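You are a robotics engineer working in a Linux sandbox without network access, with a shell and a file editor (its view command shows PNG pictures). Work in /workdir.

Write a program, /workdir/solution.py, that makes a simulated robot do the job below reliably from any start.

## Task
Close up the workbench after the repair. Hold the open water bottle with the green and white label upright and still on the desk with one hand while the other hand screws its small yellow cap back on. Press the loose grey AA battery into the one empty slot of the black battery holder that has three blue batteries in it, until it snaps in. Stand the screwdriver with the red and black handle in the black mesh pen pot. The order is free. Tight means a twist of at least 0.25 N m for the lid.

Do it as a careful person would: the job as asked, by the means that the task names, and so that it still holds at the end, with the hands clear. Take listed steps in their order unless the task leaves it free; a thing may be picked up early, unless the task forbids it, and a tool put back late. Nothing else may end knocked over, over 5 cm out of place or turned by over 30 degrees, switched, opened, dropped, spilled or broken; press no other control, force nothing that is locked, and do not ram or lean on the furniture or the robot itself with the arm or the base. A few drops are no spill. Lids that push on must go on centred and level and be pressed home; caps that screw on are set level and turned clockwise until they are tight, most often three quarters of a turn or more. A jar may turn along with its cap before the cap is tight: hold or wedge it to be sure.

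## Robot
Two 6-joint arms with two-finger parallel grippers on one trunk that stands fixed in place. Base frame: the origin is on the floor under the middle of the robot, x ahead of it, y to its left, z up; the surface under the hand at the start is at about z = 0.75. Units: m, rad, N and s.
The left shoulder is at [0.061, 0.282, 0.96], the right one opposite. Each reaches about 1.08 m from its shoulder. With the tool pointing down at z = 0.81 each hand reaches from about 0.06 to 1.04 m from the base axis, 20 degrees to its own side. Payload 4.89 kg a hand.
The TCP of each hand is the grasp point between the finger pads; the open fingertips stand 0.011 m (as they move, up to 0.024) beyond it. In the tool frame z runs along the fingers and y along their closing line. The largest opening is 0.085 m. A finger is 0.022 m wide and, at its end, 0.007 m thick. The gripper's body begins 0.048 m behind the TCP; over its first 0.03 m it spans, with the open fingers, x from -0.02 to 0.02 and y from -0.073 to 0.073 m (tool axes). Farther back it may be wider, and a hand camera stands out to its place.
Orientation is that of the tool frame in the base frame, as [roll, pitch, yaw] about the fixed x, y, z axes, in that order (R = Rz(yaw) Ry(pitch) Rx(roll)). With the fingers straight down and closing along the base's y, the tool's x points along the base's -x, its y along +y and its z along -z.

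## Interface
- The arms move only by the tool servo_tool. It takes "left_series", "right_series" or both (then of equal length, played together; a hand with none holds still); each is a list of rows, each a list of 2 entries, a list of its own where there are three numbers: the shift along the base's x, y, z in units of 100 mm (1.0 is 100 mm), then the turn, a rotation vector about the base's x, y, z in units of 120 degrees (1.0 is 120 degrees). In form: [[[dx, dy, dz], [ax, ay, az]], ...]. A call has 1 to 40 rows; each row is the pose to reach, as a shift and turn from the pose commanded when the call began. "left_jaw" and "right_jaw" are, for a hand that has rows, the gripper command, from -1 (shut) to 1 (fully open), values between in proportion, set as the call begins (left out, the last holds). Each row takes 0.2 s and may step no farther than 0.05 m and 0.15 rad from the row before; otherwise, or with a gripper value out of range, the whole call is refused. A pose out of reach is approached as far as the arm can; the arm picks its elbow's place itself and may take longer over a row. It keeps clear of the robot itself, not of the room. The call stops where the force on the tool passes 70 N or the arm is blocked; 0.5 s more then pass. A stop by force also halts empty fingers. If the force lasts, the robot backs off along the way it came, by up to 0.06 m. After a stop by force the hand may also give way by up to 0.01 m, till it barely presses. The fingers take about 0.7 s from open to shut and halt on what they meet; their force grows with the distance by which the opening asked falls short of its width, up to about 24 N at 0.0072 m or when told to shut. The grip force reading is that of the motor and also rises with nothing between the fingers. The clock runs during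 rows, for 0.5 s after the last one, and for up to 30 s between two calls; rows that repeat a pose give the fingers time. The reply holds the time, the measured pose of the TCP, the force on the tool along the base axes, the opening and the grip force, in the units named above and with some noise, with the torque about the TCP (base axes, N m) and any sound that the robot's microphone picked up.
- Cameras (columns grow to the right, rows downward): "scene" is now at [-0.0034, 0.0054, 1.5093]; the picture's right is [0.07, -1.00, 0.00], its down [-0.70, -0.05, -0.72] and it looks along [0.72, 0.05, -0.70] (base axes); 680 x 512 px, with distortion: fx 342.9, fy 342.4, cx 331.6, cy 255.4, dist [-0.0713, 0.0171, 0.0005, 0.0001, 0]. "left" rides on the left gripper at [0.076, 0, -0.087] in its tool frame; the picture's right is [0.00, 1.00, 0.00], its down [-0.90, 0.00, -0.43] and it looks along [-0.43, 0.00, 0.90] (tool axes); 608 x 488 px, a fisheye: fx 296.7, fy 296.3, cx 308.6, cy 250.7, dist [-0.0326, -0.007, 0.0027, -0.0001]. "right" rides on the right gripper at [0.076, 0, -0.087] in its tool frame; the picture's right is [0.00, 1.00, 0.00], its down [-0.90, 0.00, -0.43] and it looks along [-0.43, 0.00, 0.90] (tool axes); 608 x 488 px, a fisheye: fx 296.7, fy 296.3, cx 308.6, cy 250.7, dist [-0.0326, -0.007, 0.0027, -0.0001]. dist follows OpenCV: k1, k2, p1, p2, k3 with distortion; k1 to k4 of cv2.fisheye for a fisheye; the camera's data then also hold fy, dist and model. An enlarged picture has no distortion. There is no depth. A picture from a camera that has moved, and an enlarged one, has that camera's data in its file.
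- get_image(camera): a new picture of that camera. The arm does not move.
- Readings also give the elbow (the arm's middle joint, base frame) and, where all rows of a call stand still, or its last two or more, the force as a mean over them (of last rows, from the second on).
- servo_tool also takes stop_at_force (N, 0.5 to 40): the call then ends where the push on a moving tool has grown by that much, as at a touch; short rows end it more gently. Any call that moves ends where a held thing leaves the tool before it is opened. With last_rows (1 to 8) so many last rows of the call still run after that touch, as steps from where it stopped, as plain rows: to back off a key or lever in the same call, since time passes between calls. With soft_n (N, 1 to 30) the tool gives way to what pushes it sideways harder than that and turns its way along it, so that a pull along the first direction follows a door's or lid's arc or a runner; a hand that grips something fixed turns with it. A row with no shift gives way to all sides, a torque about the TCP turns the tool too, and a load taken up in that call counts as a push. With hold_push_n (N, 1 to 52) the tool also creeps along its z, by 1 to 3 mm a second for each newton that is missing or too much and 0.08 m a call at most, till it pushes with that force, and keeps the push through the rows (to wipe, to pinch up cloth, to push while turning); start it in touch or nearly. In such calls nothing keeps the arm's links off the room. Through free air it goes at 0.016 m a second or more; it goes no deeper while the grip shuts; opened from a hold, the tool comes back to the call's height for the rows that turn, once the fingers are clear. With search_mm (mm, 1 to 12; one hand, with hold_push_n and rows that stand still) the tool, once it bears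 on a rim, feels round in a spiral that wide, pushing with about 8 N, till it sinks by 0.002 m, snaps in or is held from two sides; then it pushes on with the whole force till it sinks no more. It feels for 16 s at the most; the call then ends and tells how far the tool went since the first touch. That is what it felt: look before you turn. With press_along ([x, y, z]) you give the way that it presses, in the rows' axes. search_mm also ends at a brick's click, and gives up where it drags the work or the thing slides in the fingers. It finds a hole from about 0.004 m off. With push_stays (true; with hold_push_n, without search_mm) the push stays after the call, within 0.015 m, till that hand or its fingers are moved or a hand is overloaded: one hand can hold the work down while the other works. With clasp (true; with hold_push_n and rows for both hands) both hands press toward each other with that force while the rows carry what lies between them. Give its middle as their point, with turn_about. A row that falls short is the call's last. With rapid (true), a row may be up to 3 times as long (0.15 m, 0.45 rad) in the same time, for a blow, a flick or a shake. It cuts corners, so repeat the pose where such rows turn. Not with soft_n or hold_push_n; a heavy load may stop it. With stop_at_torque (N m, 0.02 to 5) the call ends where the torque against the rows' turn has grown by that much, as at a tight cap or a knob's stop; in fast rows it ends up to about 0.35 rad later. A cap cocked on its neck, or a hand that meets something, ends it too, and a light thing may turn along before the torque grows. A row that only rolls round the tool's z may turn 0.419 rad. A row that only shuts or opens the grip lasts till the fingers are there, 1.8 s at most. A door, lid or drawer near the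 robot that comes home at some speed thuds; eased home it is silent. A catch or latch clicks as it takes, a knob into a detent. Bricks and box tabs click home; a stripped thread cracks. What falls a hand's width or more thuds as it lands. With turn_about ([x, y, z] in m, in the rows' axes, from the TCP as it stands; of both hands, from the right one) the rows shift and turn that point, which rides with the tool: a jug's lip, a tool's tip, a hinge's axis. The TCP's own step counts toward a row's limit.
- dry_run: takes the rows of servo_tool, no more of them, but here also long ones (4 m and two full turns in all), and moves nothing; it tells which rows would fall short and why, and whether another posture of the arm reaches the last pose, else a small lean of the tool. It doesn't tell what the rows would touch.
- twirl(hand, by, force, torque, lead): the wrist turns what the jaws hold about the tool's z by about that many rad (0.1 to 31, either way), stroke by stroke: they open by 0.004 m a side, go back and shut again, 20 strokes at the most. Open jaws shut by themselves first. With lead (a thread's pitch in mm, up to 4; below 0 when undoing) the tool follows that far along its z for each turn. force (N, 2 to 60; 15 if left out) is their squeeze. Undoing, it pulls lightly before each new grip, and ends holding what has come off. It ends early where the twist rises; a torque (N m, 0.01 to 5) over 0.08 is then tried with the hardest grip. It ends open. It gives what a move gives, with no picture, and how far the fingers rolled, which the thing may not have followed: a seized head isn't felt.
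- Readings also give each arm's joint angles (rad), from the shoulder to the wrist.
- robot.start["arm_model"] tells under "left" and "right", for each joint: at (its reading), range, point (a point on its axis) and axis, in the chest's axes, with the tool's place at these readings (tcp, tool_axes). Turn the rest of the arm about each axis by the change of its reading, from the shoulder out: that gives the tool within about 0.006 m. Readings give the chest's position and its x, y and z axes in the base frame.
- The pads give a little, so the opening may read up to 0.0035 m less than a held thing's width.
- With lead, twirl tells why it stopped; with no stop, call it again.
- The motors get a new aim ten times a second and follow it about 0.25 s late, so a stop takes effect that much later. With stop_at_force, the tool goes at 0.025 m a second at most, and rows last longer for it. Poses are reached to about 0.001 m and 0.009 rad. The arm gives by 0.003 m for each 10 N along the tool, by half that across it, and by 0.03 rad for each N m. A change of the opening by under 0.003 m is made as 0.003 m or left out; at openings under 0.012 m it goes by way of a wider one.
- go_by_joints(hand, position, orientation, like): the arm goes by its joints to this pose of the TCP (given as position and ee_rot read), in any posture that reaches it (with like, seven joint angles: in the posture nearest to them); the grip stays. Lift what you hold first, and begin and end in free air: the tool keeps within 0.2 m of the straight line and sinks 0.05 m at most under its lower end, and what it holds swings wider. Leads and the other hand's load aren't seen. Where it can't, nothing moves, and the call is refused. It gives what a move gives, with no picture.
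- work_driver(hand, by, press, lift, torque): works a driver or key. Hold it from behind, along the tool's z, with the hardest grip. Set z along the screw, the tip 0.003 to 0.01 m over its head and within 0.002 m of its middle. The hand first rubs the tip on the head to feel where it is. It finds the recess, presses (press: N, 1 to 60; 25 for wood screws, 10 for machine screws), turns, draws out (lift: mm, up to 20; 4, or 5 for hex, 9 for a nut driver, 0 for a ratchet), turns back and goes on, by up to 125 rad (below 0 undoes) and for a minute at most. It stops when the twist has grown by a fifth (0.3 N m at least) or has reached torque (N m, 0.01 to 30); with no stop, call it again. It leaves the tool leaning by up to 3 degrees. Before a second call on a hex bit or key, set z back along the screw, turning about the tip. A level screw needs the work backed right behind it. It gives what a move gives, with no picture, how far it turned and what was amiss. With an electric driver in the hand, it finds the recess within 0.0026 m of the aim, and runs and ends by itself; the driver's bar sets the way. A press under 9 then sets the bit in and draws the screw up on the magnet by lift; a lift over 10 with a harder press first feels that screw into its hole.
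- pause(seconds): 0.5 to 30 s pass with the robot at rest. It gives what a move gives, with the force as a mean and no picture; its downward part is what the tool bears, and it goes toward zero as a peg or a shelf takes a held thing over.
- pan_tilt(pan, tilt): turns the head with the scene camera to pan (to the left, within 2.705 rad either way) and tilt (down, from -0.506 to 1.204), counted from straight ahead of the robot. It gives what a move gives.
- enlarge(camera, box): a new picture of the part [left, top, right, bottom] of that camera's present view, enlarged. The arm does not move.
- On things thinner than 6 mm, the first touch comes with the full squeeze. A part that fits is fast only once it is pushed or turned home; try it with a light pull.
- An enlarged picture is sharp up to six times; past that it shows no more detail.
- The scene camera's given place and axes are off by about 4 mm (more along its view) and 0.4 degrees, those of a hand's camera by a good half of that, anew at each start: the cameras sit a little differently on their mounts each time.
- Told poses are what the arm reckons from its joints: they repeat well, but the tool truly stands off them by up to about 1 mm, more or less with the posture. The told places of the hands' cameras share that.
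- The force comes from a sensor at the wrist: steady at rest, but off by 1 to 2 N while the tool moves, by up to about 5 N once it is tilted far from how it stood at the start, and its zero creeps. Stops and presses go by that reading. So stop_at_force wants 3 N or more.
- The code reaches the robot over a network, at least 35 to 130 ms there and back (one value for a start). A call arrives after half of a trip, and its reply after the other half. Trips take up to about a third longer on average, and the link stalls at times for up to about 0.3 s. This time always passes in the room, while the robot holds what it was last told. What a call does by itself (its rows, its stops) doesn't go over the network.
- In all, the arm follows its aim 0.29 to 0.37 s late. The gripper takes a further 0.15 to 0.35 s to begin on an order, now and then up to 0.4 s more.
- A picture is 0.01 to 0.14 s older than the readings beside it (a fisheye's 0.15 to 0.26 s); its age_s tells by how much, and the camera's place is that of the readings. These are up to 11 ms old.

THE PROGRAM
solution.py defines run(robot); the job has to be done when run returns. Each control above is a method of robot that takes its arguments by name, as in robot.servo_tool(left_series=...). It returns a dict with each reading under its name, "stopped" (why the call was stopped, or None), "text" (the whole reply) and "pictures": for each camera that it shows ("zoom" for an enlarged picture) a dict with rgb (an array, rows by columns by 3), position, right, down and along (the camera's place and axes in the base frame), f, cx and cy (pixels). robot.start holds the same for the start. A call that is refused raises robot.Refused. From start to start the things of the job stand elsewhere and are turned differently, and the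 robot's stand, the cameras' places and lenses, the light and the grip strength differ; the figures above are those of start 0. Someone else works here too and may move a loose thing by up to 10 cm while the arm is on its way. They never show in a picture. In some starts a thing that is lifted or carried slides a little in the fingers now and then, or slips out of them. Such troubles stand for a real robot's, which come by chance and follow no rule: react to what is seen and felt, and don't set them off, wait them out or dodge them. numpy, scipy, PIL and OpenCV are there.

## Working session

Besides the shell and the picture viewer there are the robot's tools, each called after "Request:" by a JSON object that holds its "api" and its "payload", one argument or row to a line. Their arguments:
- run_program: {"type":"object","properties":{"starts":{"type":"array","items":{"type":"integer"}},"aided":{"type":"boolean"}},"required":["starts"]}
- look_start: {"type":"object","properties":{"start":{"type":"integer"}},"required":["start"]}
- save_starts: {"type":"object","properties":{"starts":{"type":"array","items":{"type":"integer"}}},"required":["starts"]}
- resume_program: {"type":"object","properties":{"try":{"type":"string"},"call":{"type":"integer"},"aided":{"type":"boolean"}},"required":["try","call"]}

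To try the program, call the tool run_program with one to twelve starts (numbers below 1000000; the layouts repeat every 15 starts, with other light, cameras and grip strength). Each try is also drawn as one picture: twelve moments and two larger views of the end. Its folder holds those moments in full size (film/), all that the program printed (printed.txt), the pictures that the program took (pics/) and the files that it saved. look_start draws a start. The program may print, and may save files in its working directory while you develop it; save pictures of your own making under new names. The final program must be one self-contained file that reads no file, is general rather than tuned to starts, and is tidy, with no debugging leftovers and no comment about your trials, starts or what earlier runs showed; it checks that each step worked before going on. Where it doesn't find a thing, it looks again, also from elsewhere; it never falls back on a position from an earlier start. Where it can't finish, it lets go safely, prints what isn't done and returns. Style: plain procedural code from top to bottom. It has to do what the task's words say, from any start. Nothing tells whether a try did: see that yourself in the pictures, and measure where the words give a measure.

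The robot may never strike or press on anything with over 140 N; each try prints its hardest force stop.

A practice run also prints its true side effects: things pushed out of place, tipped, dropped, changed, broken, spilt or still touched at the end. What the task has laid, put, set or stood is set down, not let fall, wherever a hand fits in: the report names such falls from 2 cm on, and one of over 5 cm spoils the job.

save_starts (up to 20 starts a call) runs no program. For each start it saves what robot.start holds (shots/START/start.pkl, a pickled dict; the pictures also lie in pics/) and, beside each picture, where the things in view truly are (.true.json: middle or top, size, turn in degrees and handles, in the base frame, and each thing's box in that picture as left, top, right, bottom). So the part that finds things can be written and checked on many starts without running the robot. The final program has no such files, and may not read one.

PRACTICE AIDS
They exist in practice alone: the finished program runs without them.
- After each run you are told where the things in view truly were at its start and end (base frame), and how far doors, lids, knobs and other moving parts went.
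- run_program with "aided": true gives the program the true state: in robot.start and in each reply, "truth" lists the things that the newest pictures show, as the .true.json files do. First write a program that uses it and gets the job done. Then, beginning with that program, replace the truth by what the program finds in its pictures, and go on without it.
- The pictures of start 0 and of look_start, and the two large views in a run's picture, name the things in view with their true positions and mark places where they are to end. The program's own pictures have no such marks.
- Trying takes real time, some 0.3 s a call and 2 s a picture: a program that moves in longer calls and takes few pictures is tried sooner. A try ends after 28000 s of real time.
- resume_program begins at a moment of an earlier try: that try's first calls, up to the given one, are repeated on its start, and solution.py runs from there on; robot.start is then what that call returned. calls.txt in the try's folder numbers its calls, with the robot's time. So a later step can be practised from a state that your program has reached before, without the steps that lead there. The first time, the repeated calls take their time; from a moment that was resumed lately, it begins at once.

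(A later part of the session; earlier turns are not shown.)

View /tmp/m0.png

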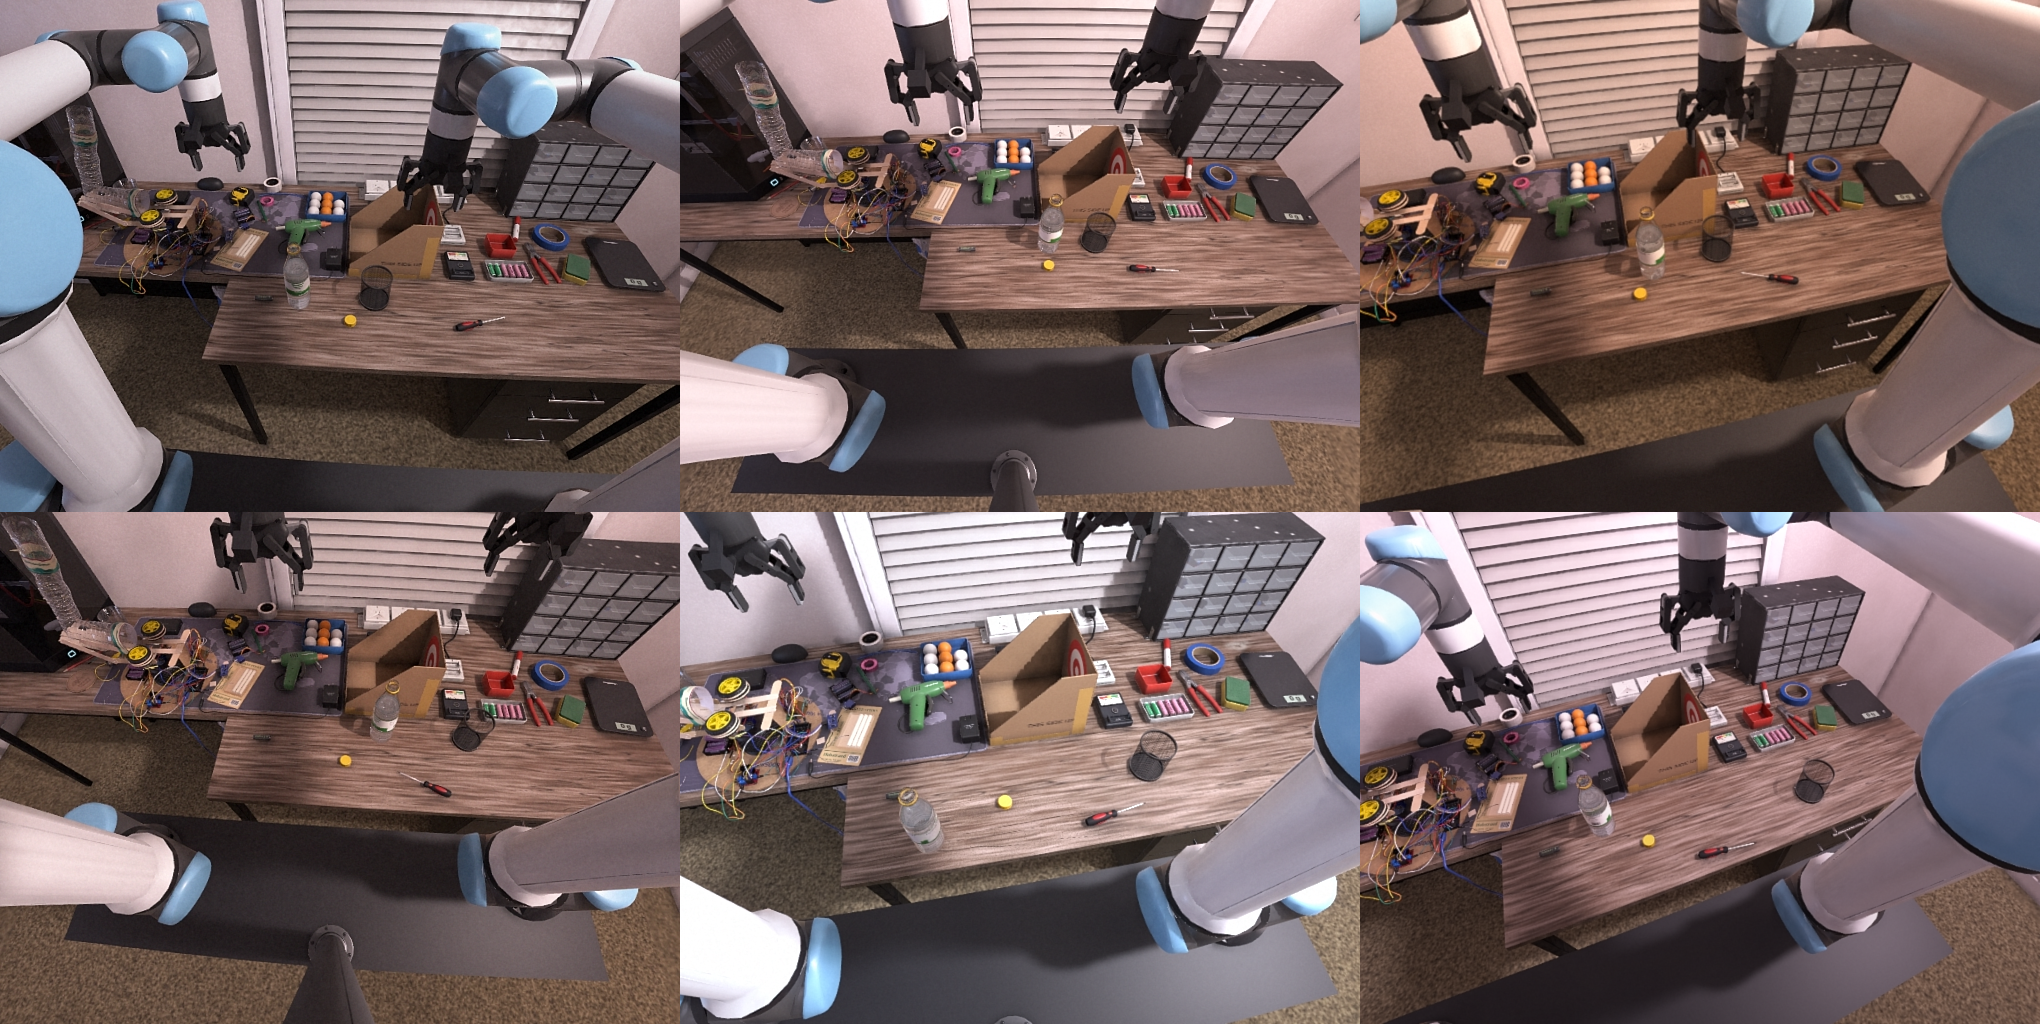

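View /tmp/m6.png

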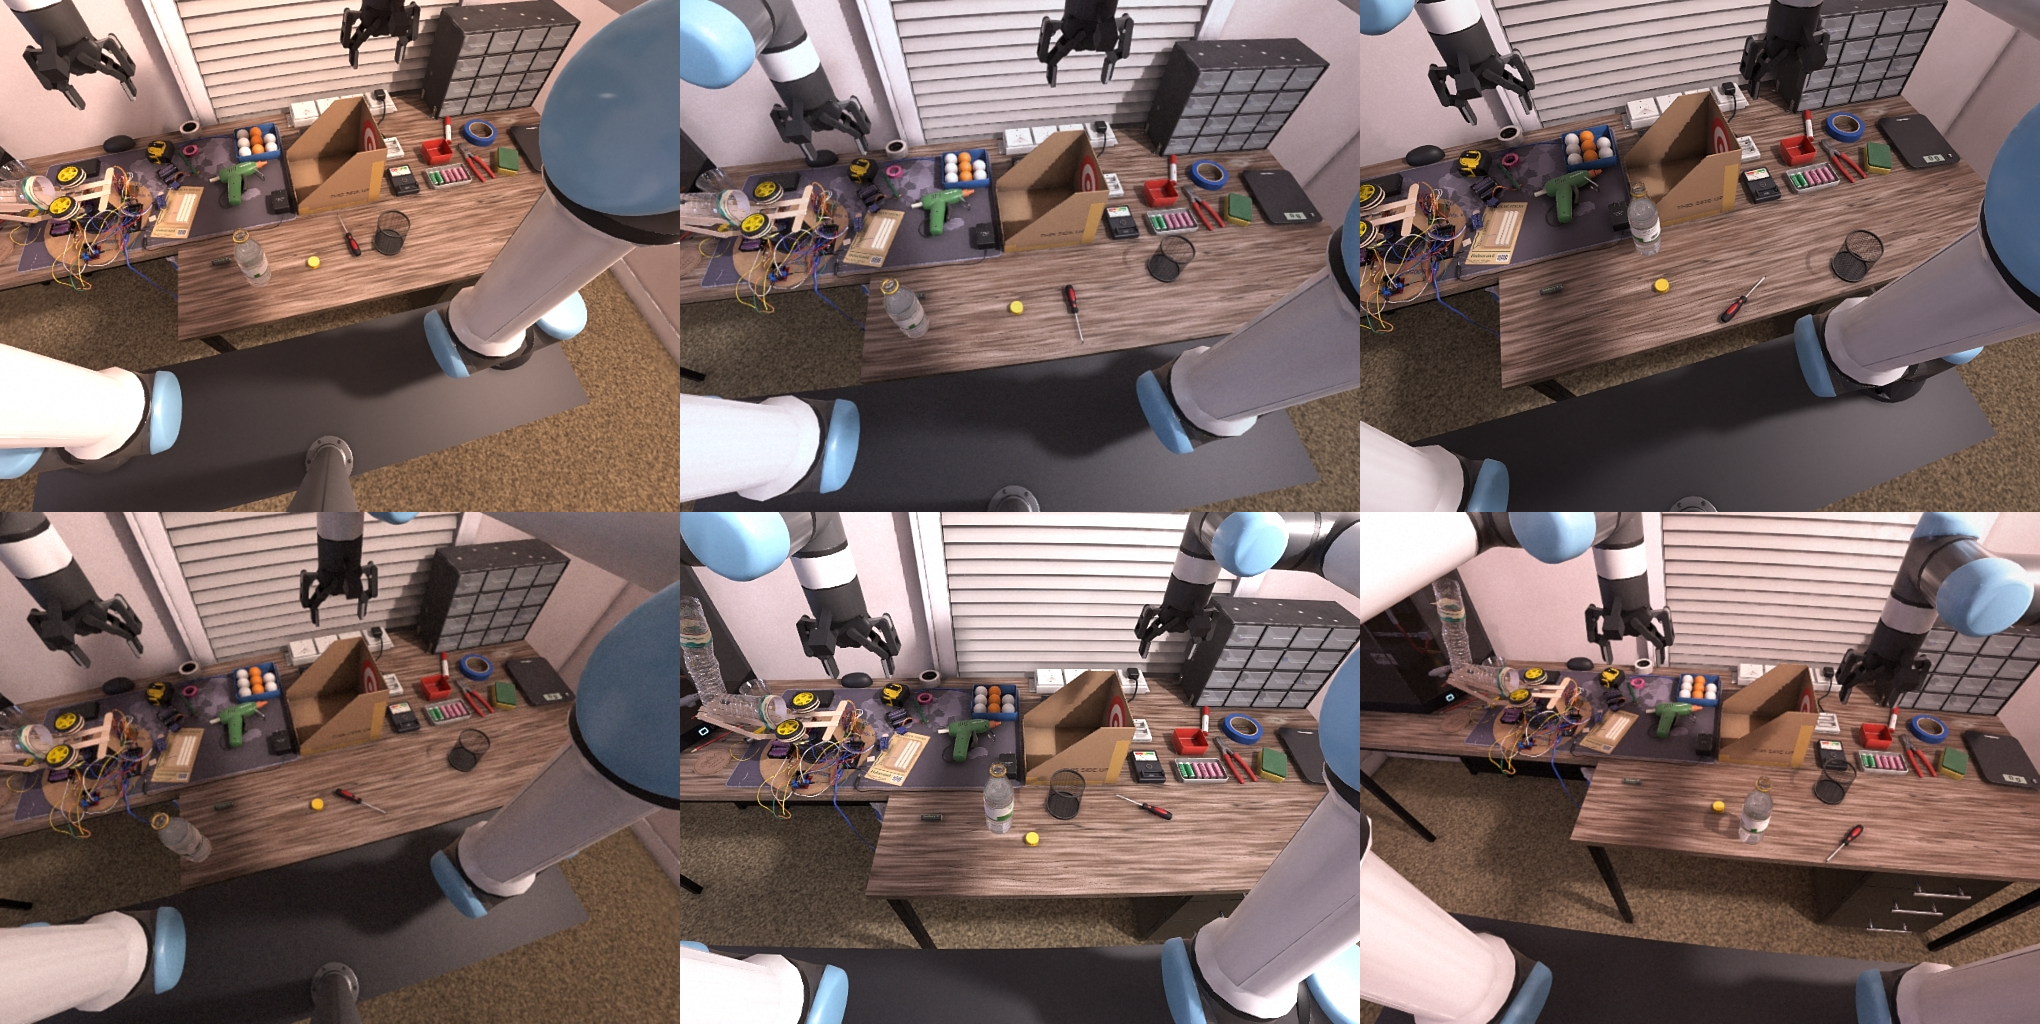

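View /tmp/m12.png

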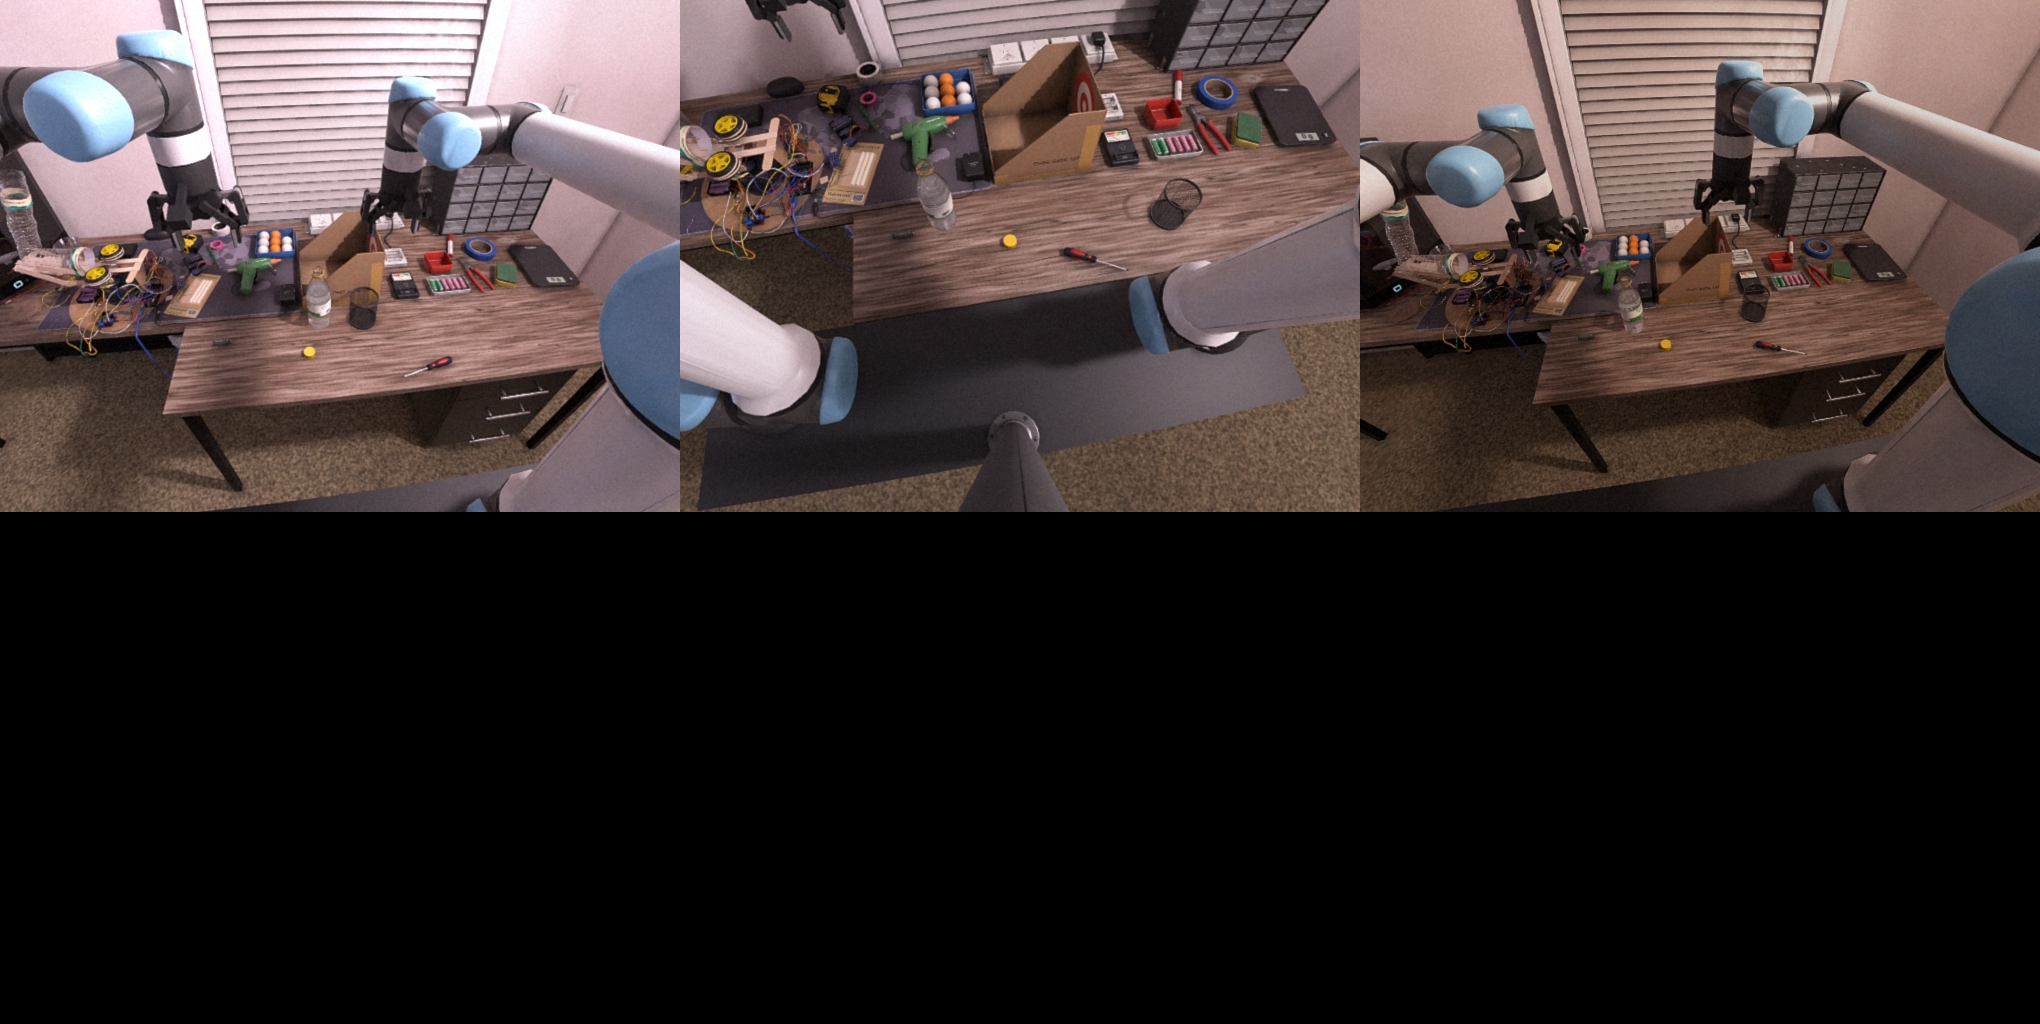

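```bash
mkdir -p /workdir/dev; cd /workdir; cat > dev/lib0.py <<'EOF'
import numpy as np, cv2, pickle, json
from scipy.spatial.transform import Rotation as Rot

S = {}
UNIT = np.radians(120.0)

def A(*v): return np.array(v, float)
def rot_of(r, h): return Rot.from_euler('xyz', r[h + '_ee_rot']).as_matrix()
def pos_of(r, h): return np.array(r[h + '_position'], float)
def Rz(a): return Rot.from_euler('z', a).as_matrix()
def Ry(a): return Rot.from_euler('y', a).as_matrix()
def Rx(a): return Rot.from_euler('x', a).as_matrix()
DOWN = np.diag([-1.0, 1.0, -1.0])

def init(robot):
    S['robot'] = robot
    S['r'] = robot.start
    for h in ('left', 'right'):
        S[h] = (pos_of(robot.start, h), rot_of(robot.start, h))

def rows_to(h, p, R, step=0.04, turn=0.12, n=None):
    p0, R0 = S[h]
    d = p - p0
    w = Rot.from_matrix(R @ R0.T).as_rotvec()
    if n is None:
        n = max(1, int(np.ceil(np.linalg.norm(d) / step)), int(np.ceil(np.linalg.norm(w) / turn)))
    return [[(d * k / n * 10).tolist(), (w * k / n / UNIT).tolist()] for k in range(1, n + 1)]

def brief(r, h):
    return 't=%.1f %s p=%s rot=%s F=%s T=%s open=%.4f gf=%.1f stop=%s' % (r['time_s'], h, r[h+'_position'], r[h+'_ee_rot'], r[h+'_force'], r[h+'_torque'], r[h+'_opening'], r[h+'_grip_force'], r['stopped'])

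def move(h, p=None, R=None, jaw=None, step=0.04, turn=0.12, hold=0, n=None, **kw):
    p = S[h][0] if p is None else np.array(p, float)
    R = S[h][1] if R is None else R
    rows = rows_to(h, p, R, step, turn, n)
    rows += [rows[-1]] * hold
    if len(rows) > 40:
        p0, R0 = S[h]
        w = Rot.from_matrix(R @ R0.T).as_rotvec()
        move(h, (p + p0) / 2, Rot.from_rotvec(w / 2).as_matrix() @ R0, jaw, step, turn, 0, None, **kw)
        return move(h, p, R, jaw, step, turn, hold, None, **kw)
    args = {h + '_series': rows}
    if jaw is not None:
        args[h + '_jaw'] = float(np.clip(jaw / 0.085 * 2 - 1, -1, 1))
    r = S['robot'].servo_tool(**args, **kw)
    S['r'] = r
    S[h] = (p, R)
    if r['stopped'] or kw.get('hold_push_n') or kw.get('soft_n'):
        S[h] = (pos_of(r, h), rot_of(r, h))
    print(brief(r, h))
    return r

def save(name, pic):
    cv2.imwrite(name + '.png', pic['rgb'][:, :, ::-1])
    pickle.dump(pic, open(name + '.pkl', 'wb'))
EOF
cat dev/lib0.py > solution.py; cat >> solution.py <<'EOF'

def run(robot):
    init(robot)
    print(robot.start.keys())
    r = move('left', A(0.90, 0.373, 1.0), DOWN)
    print(r['text']); print(r['pictures'].keys())
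    r = robot.get_image(camera='left'); print(r['text']); print(r.get('truth'))
    r = move('left', A(0.922, 0.373, 0.86), DOWN)
    r = robot.get_image(camera='left'); print(r.get('truth'))
    r = robot.enlarge(camera='left', box=[220, 180, 400, 330]); print(r['text']); print({k:v for k,v in r['pictures']['zoom'].items() if k!='rgb'}, r['pictures']['zoom']['rgb'].shape)
    r = move('left', A(0.922, 0.373, 0.84), Rz(np.radians(-58)) @ DOWN)
    r = robot.get_image(camera='left')
    r = robot.enlarge(camera='left', box=[220, 180, 400, 330])
    r = move('left', A(0.922, 0.373, 1.0), DOWN)
    r = move('left', A(0.57, 0.28, 1.0), DOWN)
    r = move('left', A(0.57, 0.28, 0.86), DOWN)
    r = robot.get_image(camera='left')
    r = robot.enlarge(camera='left', box=[150, 180, 330, 330])
    r = move('left', A(0.57, 0.28, 1.05), DOWN)
    r = move('left', A(0.572, 0.132, 1.05), DOWN)
    r = robot.get_image(camera='left')
    r = robot.enlarge(camera='left', box=[220, 150, 400, 330])
    r = move('left', A(0.572, 0.35, 1.1), DOWN)
    r = move('right', A(0.51, -0.01, 1.0), DOWN)
    r = robot.get_image(camera='right')
    r = move('right', A(0.52, -0.35, 1.0), DOWN)
    r = move('right', A(0.52, -0.35, 0.88), DOWN)
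    r = robot.get_image(camera='right')
    r = robot.enlarge(camera='scene', box=[240, 220, 400, 340])
    r = robot.enlarge(camera='scene', box=[200, 180, 300, 260])
    print(r['text'])
EOF
```

```text
(no output)
```

Request:
{"api": "run_program", "payload": {
  "starts": [0],
  "aided": true
}}

```text
start 0: the program ran to its end; ended at 26 s after 25 calls; force stops 0; side effects: none; picture: runs/002_start0/film.png
truly, at the start (base frame, m): water bottle middle [0.572, 0.132, 0.856], turned -77.0 degrees; spare holder's second slot middle [0.922, 0.373, 0.76], turned 122.0 degrees; cross-head screwdriver middle [0.52, -0.352, 0.759], turned 107.0 degrees; pen pot middle [0.589, -0.075, 0.799], turned -18.0 degrees; jumper wire middle [0.715, 0.491, 0.83]; jumper wire middle [0.707, 0.507, 0.833]; near flywheel middle [0.725, 0.574, 0.9], turned to -0.0 degrees (shut 0.0, open 360.0); adapter cord middle [0.655, 0.234, 0.752]; AA battery middle [0.57, 0.23, 0.757], turned -90.0 degrees; lid middle [0.51, -0.01, 0.756], turned -90.0 degrees; target box middle [0.783, -0.12, 0.851], turned -90.0 degrees; hot glue stick middle [0.768, 0.312, 0.763], turned -16.0 degrees; hot glue stick middle [0.771, 0.323, 0.763], turned -16.0 degrees; hot glue stick middle [0.774, 0.335, 0.763], turned -16.0 degrees; jumper wire middle [0.746, 0.39, 0.762]; opened glue stick pack middle [0.775, 0.349, 0.76], turned -106.0 degrees
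truly, at the end (base frame, m): water bottle middle [0.572, 0.132, 0.856], turned -77.0 degrees; spare holder's second slot middle [0.922, 0.373, 0.76], turned 122.0 degrees; cross-head screwdriver middle [0.52, -0.352, 0.759], turned 107.0 degrees; pen pot middle [0.589, -0.075, 0.799], turned -18.0 degrees; test button middle [0.716, -0.335, 0.771], slid to -0.0 (shut 0.0, open 0.002); battery tester middle [0.725, -0.335, 0.767], turned -90.0 degrees; rechargeable AA battery middle [0.71, -0.43, 0.761], turned 0.0 degrees; rechargeable AA battery middle [0.71, -0.45, 0.761], turned 0.0 degrees; AA battery middle [0.71, -0.47, 0.761], turned 0.0 degrees; battery tray middle [0.71, -0.48, 0.76], turned -90.0 degrees; AA battery middle [0.71, -0.49, 0.761], turned 0.0 degrees; AA battery middle [0.71, -0.51, 0.761], turned 0.0 degrees; AA battery middle [0.71, -0.53, 0.761], turned 0.0 degrees; target box middle [0.783, -0.12, 0.851], turned -90.0 degrees; jumper wire middle [0.715, 0.491, 0.83]; jumper wire middle [0.707, 0.507, 0.833]
truly, parts that move: near flywheel turns from 0 (shut) to 360 (open) degrees: -0 at the start, -0 to -0 on the way, -0 at the end; far flywheel turns from 0 (shut) to 360 (open) degrees: -0 at the start, -0 to -0 on the way, -0 at the end; tape measure hook slides from 0 (shut) to 58 (open) mm: -0 at the start, -0 to -0 on the way, -0 at the end; tape measure lock slides from 0 (shut) to 8 (open) mm: 0 at the start, 0 to 0 on the way, 0 at the end; test button slides from 0 (shut) to 2 (open) mm: -0 at the start, -0 to -0 on the way, -0 at the end
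76], 'size': [0.032, 0.031, 0.012], 'yaw': 43.0, 'tilt': 0, 'foot_top_z': [0.754, 0.766]}, {'name': 'tape measure hook', 'centre': [0.999, 0.376, 0.773], 'moves': 'slides', 'axis': [-0.97, 0.24, 0.0], 'now': -0.0, 'shut_open': [0.0, 0.058]}, {'name': 'green pen', 'centre': [0.96, 0.317, 0.759], 'size': [0.128, 0.013, 0.011], 'yaw': 26.0, 'tilt': 1, 'foot_top_z': [0.753, 0.766]}, {'name': 'desk mat', 'centre': [0.876, 0.406, 0.751], 'size': [0.8, 0.42, 0.003], 'yaw': -90.0, 'tilt': 0, 'foot_top_z': [0.75, 0.753]}, {'name': 'tape measure lock', 'centre': [0.992, 0.434, 0.773], 'moves': 'slides', 'axis': [-0.24, -0.97, 0.0], 'now': 0.0, 'shut_open': [0.0, 0.008]}, {'name': 'string of hot glue', 'centre': [0.844, 0.416, 0.753], 'size': [0.011, 0.028, 0.001], 'yaw': -90.0, 'tilt': 0, 'foot_top_z': [0.753, 0.754]}]
3.17 times; it has an f, cx and cy of its own
{'position': array([0.845 , 0.3732, 0.9469]), 'right': array([ 1.0e-04,  1.0e+00, -1.2e-03]), 'down': array([9.026e-01, 4.000e-04, 4.305e-01]), 'along': array([ 0.4305, -0.0012, -0.9026]), 'f': 941.0, 'cx': 298.6, 'cy': 288.5, 'age_s': 0.167} (608, 608, 3)
t=6.8 left p=[0.9217, 0.3727, 0.8401] rot=[-3.14, 0.002, 2.128] F=[0.5, -0.4, 0.1] T=[0.06, 0.07, 0.02] open=0.0851 gf=0.0 stop=None
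t=9.7 left p=[0.9212, 0.3725, 1.0004] rot=[3.142, 0.003, 3.14] F=[0.5, 0.0, 0.3] T=[0.01, 0.08, -0.01] open=0.0851 gf=0.0 stop=None
t=12.5 left p=[0.5699, 0.2799, 1.0] rot=[3.14, 0.005, 3.14] F=[0.5, -0.3, 0.0] T=[0.05, 0.08, 0.0] open=0.0851 gf=0.1 stop=None
t=14.1 left p=[0.5701, 0.2795, 0.8603] rot=[3.142, 0.001, 3.138] F=[0.8, -0.5, -0.1] T=[0.07, 0.12, 0.01] open=0.0851 gf=0.1 stop=None
t=16.0 left p=[0.5695, 0.2798, 1.05] rot=[3.142, 0.005, 3.14] F=[-0.2, -0.1, -0.2] T=[0.01, -0.02, 0.01] open=0.0851 gf=0.1 stop=None
t=17.6 left p=[0.5717, 0.132, 1.0503] rot=[3.138, 0.002, 3.138] F=[0.6, -0.6, 0.2] T=[0.08, 0.1, 0.0] open=0.0851 gf=0.1 stop=None
t=19.8 left p=[0.5715, 0.35, 1.0997] rot=[-3.14, 0.003, 3.138] F=[0.1, -0.2, -0.3] T=[0.05, 0.01, 0.0] open=0.0851 gf=0.1 stop=None
t=21.6 right p=[0.5099, -0.0097, 1.0005] rot=[-3.14, 0.0, 3.142] F=[1.0, 0.0, -0.2] T=[0.01, 0.14, -0.02] open=0.0851 gf=0.1 stop=None
t=24.3 right p=[0.5198, -0.35, 1.0] rot=[3.138, 0.0, -3.142] F=[0.3, 0.6, -0.2] T=[-0.09, 0.05, -0.01] open=0.0851 gf=0.1 stop=None
t=25.6 right p=[0.5194, -0.3503, 0.8804] rot=[3.141, -0.002, 3.141] F=[0.1, 0.6, -0.4] T=[-0.07, 0.01, 0.02] open=0.0851 gf=0.1 stop=None
6.31 times; it has an f, cx and cy of its own
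```

```bash
cd /workdir; ls -R runs | head -80; cat runs/002_start0/calls.txt; cut -c1-3000 runs/002_start0/printed.txt | head -70
```

```text
runs:
002_start0

runs/002_start0:
calls.txt
film
film.png
pics
printed.txt
solution.py

runs/002_start0/film:
00_0s.png
01_0s.png
02_7s.png
03_7s.png
04_12s.png
05_12s.png
06_18s.png
07_18s.png
08_24s.png
09_24s.png
10_26s.png
11_26s.png

runs/002_start0/pics:
000_left.json
000_left.png
000_right.json
000_right.png
000_scene.json
000_scene.png
002_left.json
002_left.png
004_left.json
004_left.png
005_zoom.json
005_zoom.png
008_left.json
008_left.png
009_zoom.json
009_zoom.png
014_left.json
014_left.png
015_zoom.json
015_zoom.png
019_left.json
019_left.png
020_zoom.json
020_zoom.png
023_right.json
023_right.png
027_right.json
027_right.png
028_zoom.json
028_zoom.png
029_zoom.json
029_zoom.png
1 2.4 s servo_tool
2 2.5 s get_image
3 4.1 s servo_tool
4 4.1 s get_image
5 4.2 s enlarge
6 6.8 s servo_tool
7 6.9 s get_image
8 7.0 s enlarge
9 9.7 s servo_tool
10 12.5 s servo_tool
11 14.1 s servo_tool
12 14.1 s get_image
13 14.3 s enlarge
14 16.0 s servo_tool
15 17.6 s servo_tool
16 17.7 s get_image
17 17.8 s enlarge
18 19.8 s servo_tool
19 21.6 s servo_tool
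20 21.7 s get_image
21 24.3 s servo_tool
22 25.6 s servo_tool
23 25.7 s get_image
24 25.8 s enlarge
25 25.9 s enlarge
dict_keys(['stopped', 'text', 'time_s', 'left_position', 'left_ee_rot', 'left_force', 'left_torque', 'left_opening', 'left_grip_force', 'left_joint angles', 'left_elbow', 'right_position', 'right_ee_rot', 'right_force', 'right_torque', 'right_opening', 'right_grip_force', 'right_joint angles', 'right_elbow', 'chest position', 'chest axes', 'head pan, tilt', 'truth', 'pictures', 'arm_model'])
t=2.4 left p=[0.9001, 0.373, 1.0] rot=[-3.14, -0.002, -3.142] F=[0.5, -0.4, -0.4] T=[0.05, 0.05, 0.0] open=0.0851 gf=0.0 stop=None
time_s: 2.4
left_position: [0.9001, 0.373, 1.0]
left_ee_rot: [-3.14, -0.002, -3.142]
left_force: [0.5, -0.4, -0.4]
left_torque: [0.05, 0.05, 0.0]
left_opening: 0.0851
left_grip_force: 0.0
left_joint angles: [-0.105, 0.925, 0.0, 0.578, 1.501, 1.569, -0.105]
left_elbow: [0.398, 0.448, 1.2161]
right_position: [0.5386, -0.1556, 1.118]
right_ee_rot: [-3.141, 0.0, 3.142]
right_force: [0.0, 0.2, -0.5]
right_torque: [-0.02, 0.01, -0.01]
right_opening: 0.0851
right_grip_force: 0.1
right_joint angles: [0.257, 0.091, 0.0, 1.539, 1.63, 1.571, 0.258]
right_elbow: [0.0959, -0.4031, 1.383]
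left joints allow a turn about the tool's z of: [2.967, -3.142]
chest position: [-0.0001, 0.0001, 0.9602]
chest axes: [[1.0, 0.0, 0.0], [0.0, 1.0, 0.0], [0.0, 0.0, 1.0]]
head pan, tilt: [0.065, 0.771]
dict_keys([])
taken
[{'name': 'water bottle', 'centre': [0.572, 0.132, 0.856], 'size': [0.064, 0.064, 0.213], 'yaw': -77.0, 'tilt': 0, 'foot_top_z': [0.75, 0.963]}, {'name': "spare holder's second slot", 'centre': [0.922, 0.373, 0.76], 'size': [0.055, 0.013, 0.012], 'yaw': 122.0, 'tilt': 0, 'foot_top_z': [0.754, 0.766]}, {'name': 'cross-head screwdriver', 'centre': [0.52, -0.352, 0.759], 'size': [0.144, 0.022, 0.019], 'yaw': 107.0, 'tilt': 0, 'foot_top_z': [0.75, 0.769]}, {'name': 'pen pot', 'centre': [0.589, -0.075, 0.799], 'size': [0.08, 0.08, 0.098], 'yaw': -18.0, 'tilt': 0, 'foot_top_z': [0.75, 0.848]}, {'name': 'far flywheel', 'centre': [0.83, 0.575, 0.902], 'moves': 'turns', 'axis': [0.0, 0.0, 1.0], 'pivot': [0.83, 0.575, 0.902], 'now': -0.0, 'shut_open': [0.0, 360.0]}, {'name': 'servo lead', 'centre': [0.901, 0.323, 0.768], 'corners': [[0.92, 0.285, 0.755], [0.887, 0.359, 0.762], [0.887, 0.359, 0.762], [0.92, 0.285, 0.755]], 'top_z': 0.783}, {'name': 'servo lead', 'centre': [0.9, 0.321, 0.768], 'corners': [[0.919, 0.283, 0.756], [0.885, 0.357, 0.762], [0.885, 0.357, 0.762], [0.919, 0.283, 0.756]], 'top_z': 0.783}, {'name': 'AA battery', 'centre': [0.909, 0.365, 0.762], 'size': [0.05, 0.015, 0.014], 'yaw': -58.0, 'tilt': 0, 'foot_top_z': [0.755, 0.77]}, {'name': 'AA battery', 'centre': [0.934, 0.38, 0.762], 'size': [0.05, 0.015, 0.014], 'yaw': -58.0, 'tilt': 0, 'foot_top_z': [0.755, 0.77]}, {'name': 'AA battery', 'centre': [0.947, 0.388, 0.762], 'size': [0.05, 0.015, 0.014], 'yaw': 122.0, 'tilt': 0, 'foot_top_z': [0.755, 0.77]}, {'name': 'wired servo with a white horn',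 'centre': [0.867, 0.36, 0.76], 'size': [0.032, 0.031, 0.012], 'yaw': 43.0, 'tilt': 0, 'foot_top_z': [0.754, 0.766]}, {'name': 'spare battery holder', 'centre': [0.928, 0.377, 0.761], 'size': [0.061, 0.064, 0.017], 'yaw': -58.0, 'tilt': 0, 'foot_top_z': [0.753, 0.77]}, {'name': 'tape measure hook', 'centre': [0.999, 0.376, 0.773], 'moves': 'slides', 'axis': [-0.97, 0.24, 0.0], 'now': -0.0, 'shut_open': [0.0, 0.058]}, {'name': 'desk mat', 'centre': [0.876, 0.406, 0.751], 'size': [0.8, 0.42, 0.003], 'yaw': -90.0, 'tilt': 0, 'foot_top_z': [0.75, 0.753]}, {'name': 'tape measure lock', 'centre': [0.992, 0.434, 0.773], 'moves': 'slides', 'axis': [-0.24, -0.97, 0.0], 'now': 0.0, 'shut_open': [0.0, 0.008]}, {'name': 'green pen', 'centre': [0.96, 0.317, 0.759], 'size': [0.128, 0.013, 0.011], 'yaw': 26.0, 'tilt': 1, 'foot_top_z': [0.753, 0.766]}]
t=4.1 left p=[0.9216, 0.3734, 0.86] rot=[-3.14, -0.002, -3.142] F=[0.6, -0.2, -0.1] T=[0.04, 0.09, 0.01] open=0.0851 gf=0.1 stop=None
[{'name': 'water bottle', 'centre': [0.572, 0.132, 0.856], 'size': [0.064, 0.064, 0.213], 'yaw': -77.0, 'tilt': 0, 'foot_top_z': [0.75, 0.963]}, {'name': "spare holder's second slot", 'centre': [0.922, 0.373, 0.76], 'size': [0.055, 0.013, 0.012], 'yaw': 122.0, 'tilt': 0, 'foot_top_z': [0.754, 0.766]}, {'name': 'cross-head screwdriver', 'centre': [0.52, -0.352, 0.759], 'size': [0.144, 0.022, 0.019], 'yaw': 107.0, 'tilt': 0, 'foot_top_z': [0.75, 0.769]}, {'name': 'pen pot', 'centre': [0.589, -0.075, 0.799], 'size': [0.08, 0.08, 0.098], 'yaw': -18.0, 'tilt': 0, 'foot_top_z': [0.75, 0.848]}, {'name': 'AA battery', 'centre': [0.934, 0.38, 0.762], 'size': [0.05, 0.015, 0.014], 'yaw': -58.0, 'tilt': 0, 'foot_top_z': [0.755, 0.77]}, {'name': 'AA battery', 'centre': [0.909, 0.365, 0.762], 'size': [0.05, 0.015, 0.014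], 'yaw': -58.0, 'tilt': 0, 'foot_top_z': [0.755, 0.77]}, {'name': 'AA battery', 'centre': [0.947, 0.388, 0.762], 'size': [0.05, 0.015, 0.014], 'yaw': 122.0, 'tilt': 0, 'foot_top_z': [0.755, 0.77]}, {'name': 'spare battery holder', 'centre': [0.928, 0.377, 0.761], 'size': [0.061, 0.064, 0.017], 'yaw': -58.0, 'tilt': 0, 'foot_top_z': [0.753, 0.77]}, {'name': 'servo lead', 'centre': [0.901, 0.323, 0.768], 'corners': [[0.92, 0.285, 0.755], [0.887, 0.359, 0.762], [0.887, 0.359, 0.762], [0.92, 0.285, 0.755]], 'top_z': 0.783}, {'name': 'servo lead', 'centre': [0.9, 0.321, 0.768], 'corners': [[0.919, 0.283, 0.756], [0.885, 0.357, 0.762], [0.885, 0.357, 0.762], [0.919, 0.283, 0.756]], 'top_z': 0.783}, {'name': 'wired servo with a white horn', 'centre': [0.867, 0.36, 0.76], 'size': [0.032, 0.031, 0.012], 'yaw': 43.0, 'tilt': 0, 'foot_top_z': [0.754, 0.766]}, {'name': 'tape measure hook', 'centre': [0.999, 0.376, 0.773], 'moves': 'slides', 'axis': [-0.97, 0.24, 0.0], 'now': -0.0, 'shut_open': [0.0, 0.058]}, {'name': 'green pen', 'centre': [0.96, 0.317, 0.759], 'size': [0.128, 0.013, 0.011], 'yaw': 26.0, 'tilt': 1, 'foot_top_z': [0.753, 0.766]}, {'name': 'desk mat', 'centre': [0.876, 0.406, 0.751], 'size': [0.8, 0.42, 0.003], 'yaw': -90.0, 'tilt': 0, 'foot_top_z': [0.75, 0.753]}, {'name': 'tape measure lock', 'centre': [0.992, 0.434, 0.773], 'moves': 'slides', 'axis': [-0.24, -0.97, 0.0], 'now': 0.0, 'shut_open': [0.0, 0.008]}, {'name': 'string of hot glue', 'centre': [0.844, 0.416, 0.753], 'size': [0.011, 0.028, 0.001], 'yaw': -90.0, 'tilt': 0, 'foot_top_z': [0.753, 0.754]}]
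3.17 times; it has an f, cx and cy of its own
{'position': array([0.845 , 0.3732, 0.9469]), 'right': array([ 1.0e-04,  1.0e+00, -1.2e-03]), 'down': array([9.026e-01, 4.000e-04, 4.305e-01]), 'along': array([ 0.4305, -0.0012, -0.9026]), 'f': 941.0, 'cx': 298.6, 'cy': 288.5, 'age_s': 0.167} (608, 608, 3)
t=6.8 left p=[0.9217, 0.3727, 0.8401] rot=[-3.14, 0.002, 2.128] F=[0.5, -0.4, 0.1] T=[0.06, 0.07, 0.02] open=0.0851 gf=0.0 stop=None
t=9.7 left p=[0.9212, 0.3725, 1.0004] rot=[3.142, 0.003, 3.14] F=[0.5, 0.0, 0.3] T=[0.01, 0.08, -0.01] open=0.0851 gf=0.0 stop=None
t=12.5 left p=[0.5699, 0.2799, 1.0] rot=[3.14, 0.005, 3.14] F=[0.5, -0.3, 0.0] T=[0.05, 0.08, 0.0] open=0.0851 gf=0.1 stop=None
t=14.1 left p=[0.5701, 0.2795, 0.8603] rot=[3.142, 0.001, 3.138] F=[0.8, -0.5, -0.1] T=[0.07, 0.12, 0.01] open=0.0851 gf=0.1 stop=None
t=16.0 left p=[0.5695, 0.2798, 1.05] rot=[3.142, 0.005, 3.14] F=[-0.2, -0.1, -0.2] T=[0.01, -0.02, 0.01] open=0.0851 gf=0.1 stop=None
t=17.6 left p=[0.5717, 0.132, 1.0503] rot=[3.138, 0.002, 3.138] F=[0.6, -0.6, 0.2] T=[0.08, 0.1, 0.0] open=0.0851 gf=0.1 stop=None
t=19.8 left p=[0.5715, 0.35, 1.0997] rot=[-3.14, 0.003, 3.138] F=[0.1, -0.2, -0.3] T=[0.05, 0.01, 0.0] open=0.0851 gf=0.1 stop=None
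t=21.6 right p=[0.5099, -0.0097, 1.0005] rot=[-3.14, 0.0, 3.142] F=[1.0, 0.0, -0.2] T=[0.01, 0.14, -0.02] open=0.0851 gf=0.1 stop=None
t=24.3 right p=[0.5198, -0.35, 1.0] rot=[3.138, 0.0, -3.142] F=[0.3, 0.6, -0.2] T=[-0.09, 0.05, -0.01] open=0.0851 gf=0.1 stop=None
t=25.6 right p=[0.5194, -0.3503, 0.8804] rot=[3.141, -0.002, 3.141] F=[0.1, 0.6, -0.4] T=[-0.07, 0.01, 0.02] open=0.0851 gf=0.1 stop=None
6.31 times; it has an f, cx and cy of its own
```

```bash
cd /workdir; cat > dev/mont.py <<'EOF'
import sys
from PIL import Image, ImageDraw
def mont(files, out, cols=3, w=608):
    ims=[Image.open(f).convert('RGB') for f in files]
    ims=[im.resize((w,int(im.height*w/im.width)),Image.LANCZOS) for im in ims]
    h=max(im.height for im in ims)
    rows=(len(ims)+cols-1)//cols
    W=Image.new('RGB',(w*cols,h*rows))
    for i,im in enumerate(ims):
        W.paste(im,(w*(i%cols),h*(i//cols)))
        ImageDraw.Draw(W).text((w*(i%cols)+3,h*(i//cols)+3),'/'.join(files[i].replace('/pics','').split('/')[-2:]),fill=(0,255,0))
    W.save(out)
if __name__=='__main__':
    mont(sys.argv[4:], sys.argv[1], int(sys.argv[2]), int(sys.argv[3]))
EOF
P=runs/002_start0/pics; python3 dev/mont.py /tmp/a.png 3 608 $P/002_left.png $P/004_left.png $P/005_zoom.png $P/008_left.png $P/009_zoom.png $P/029_zoom.png;  python3 dev/mont.py /tmp/b.png 3 608 $P/014_left.png $P/015_zoom.png $P/019_left.png $P/020_zoom.png $P/027_right.png $P/028_zoom.png
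```

```text
(no output)
```

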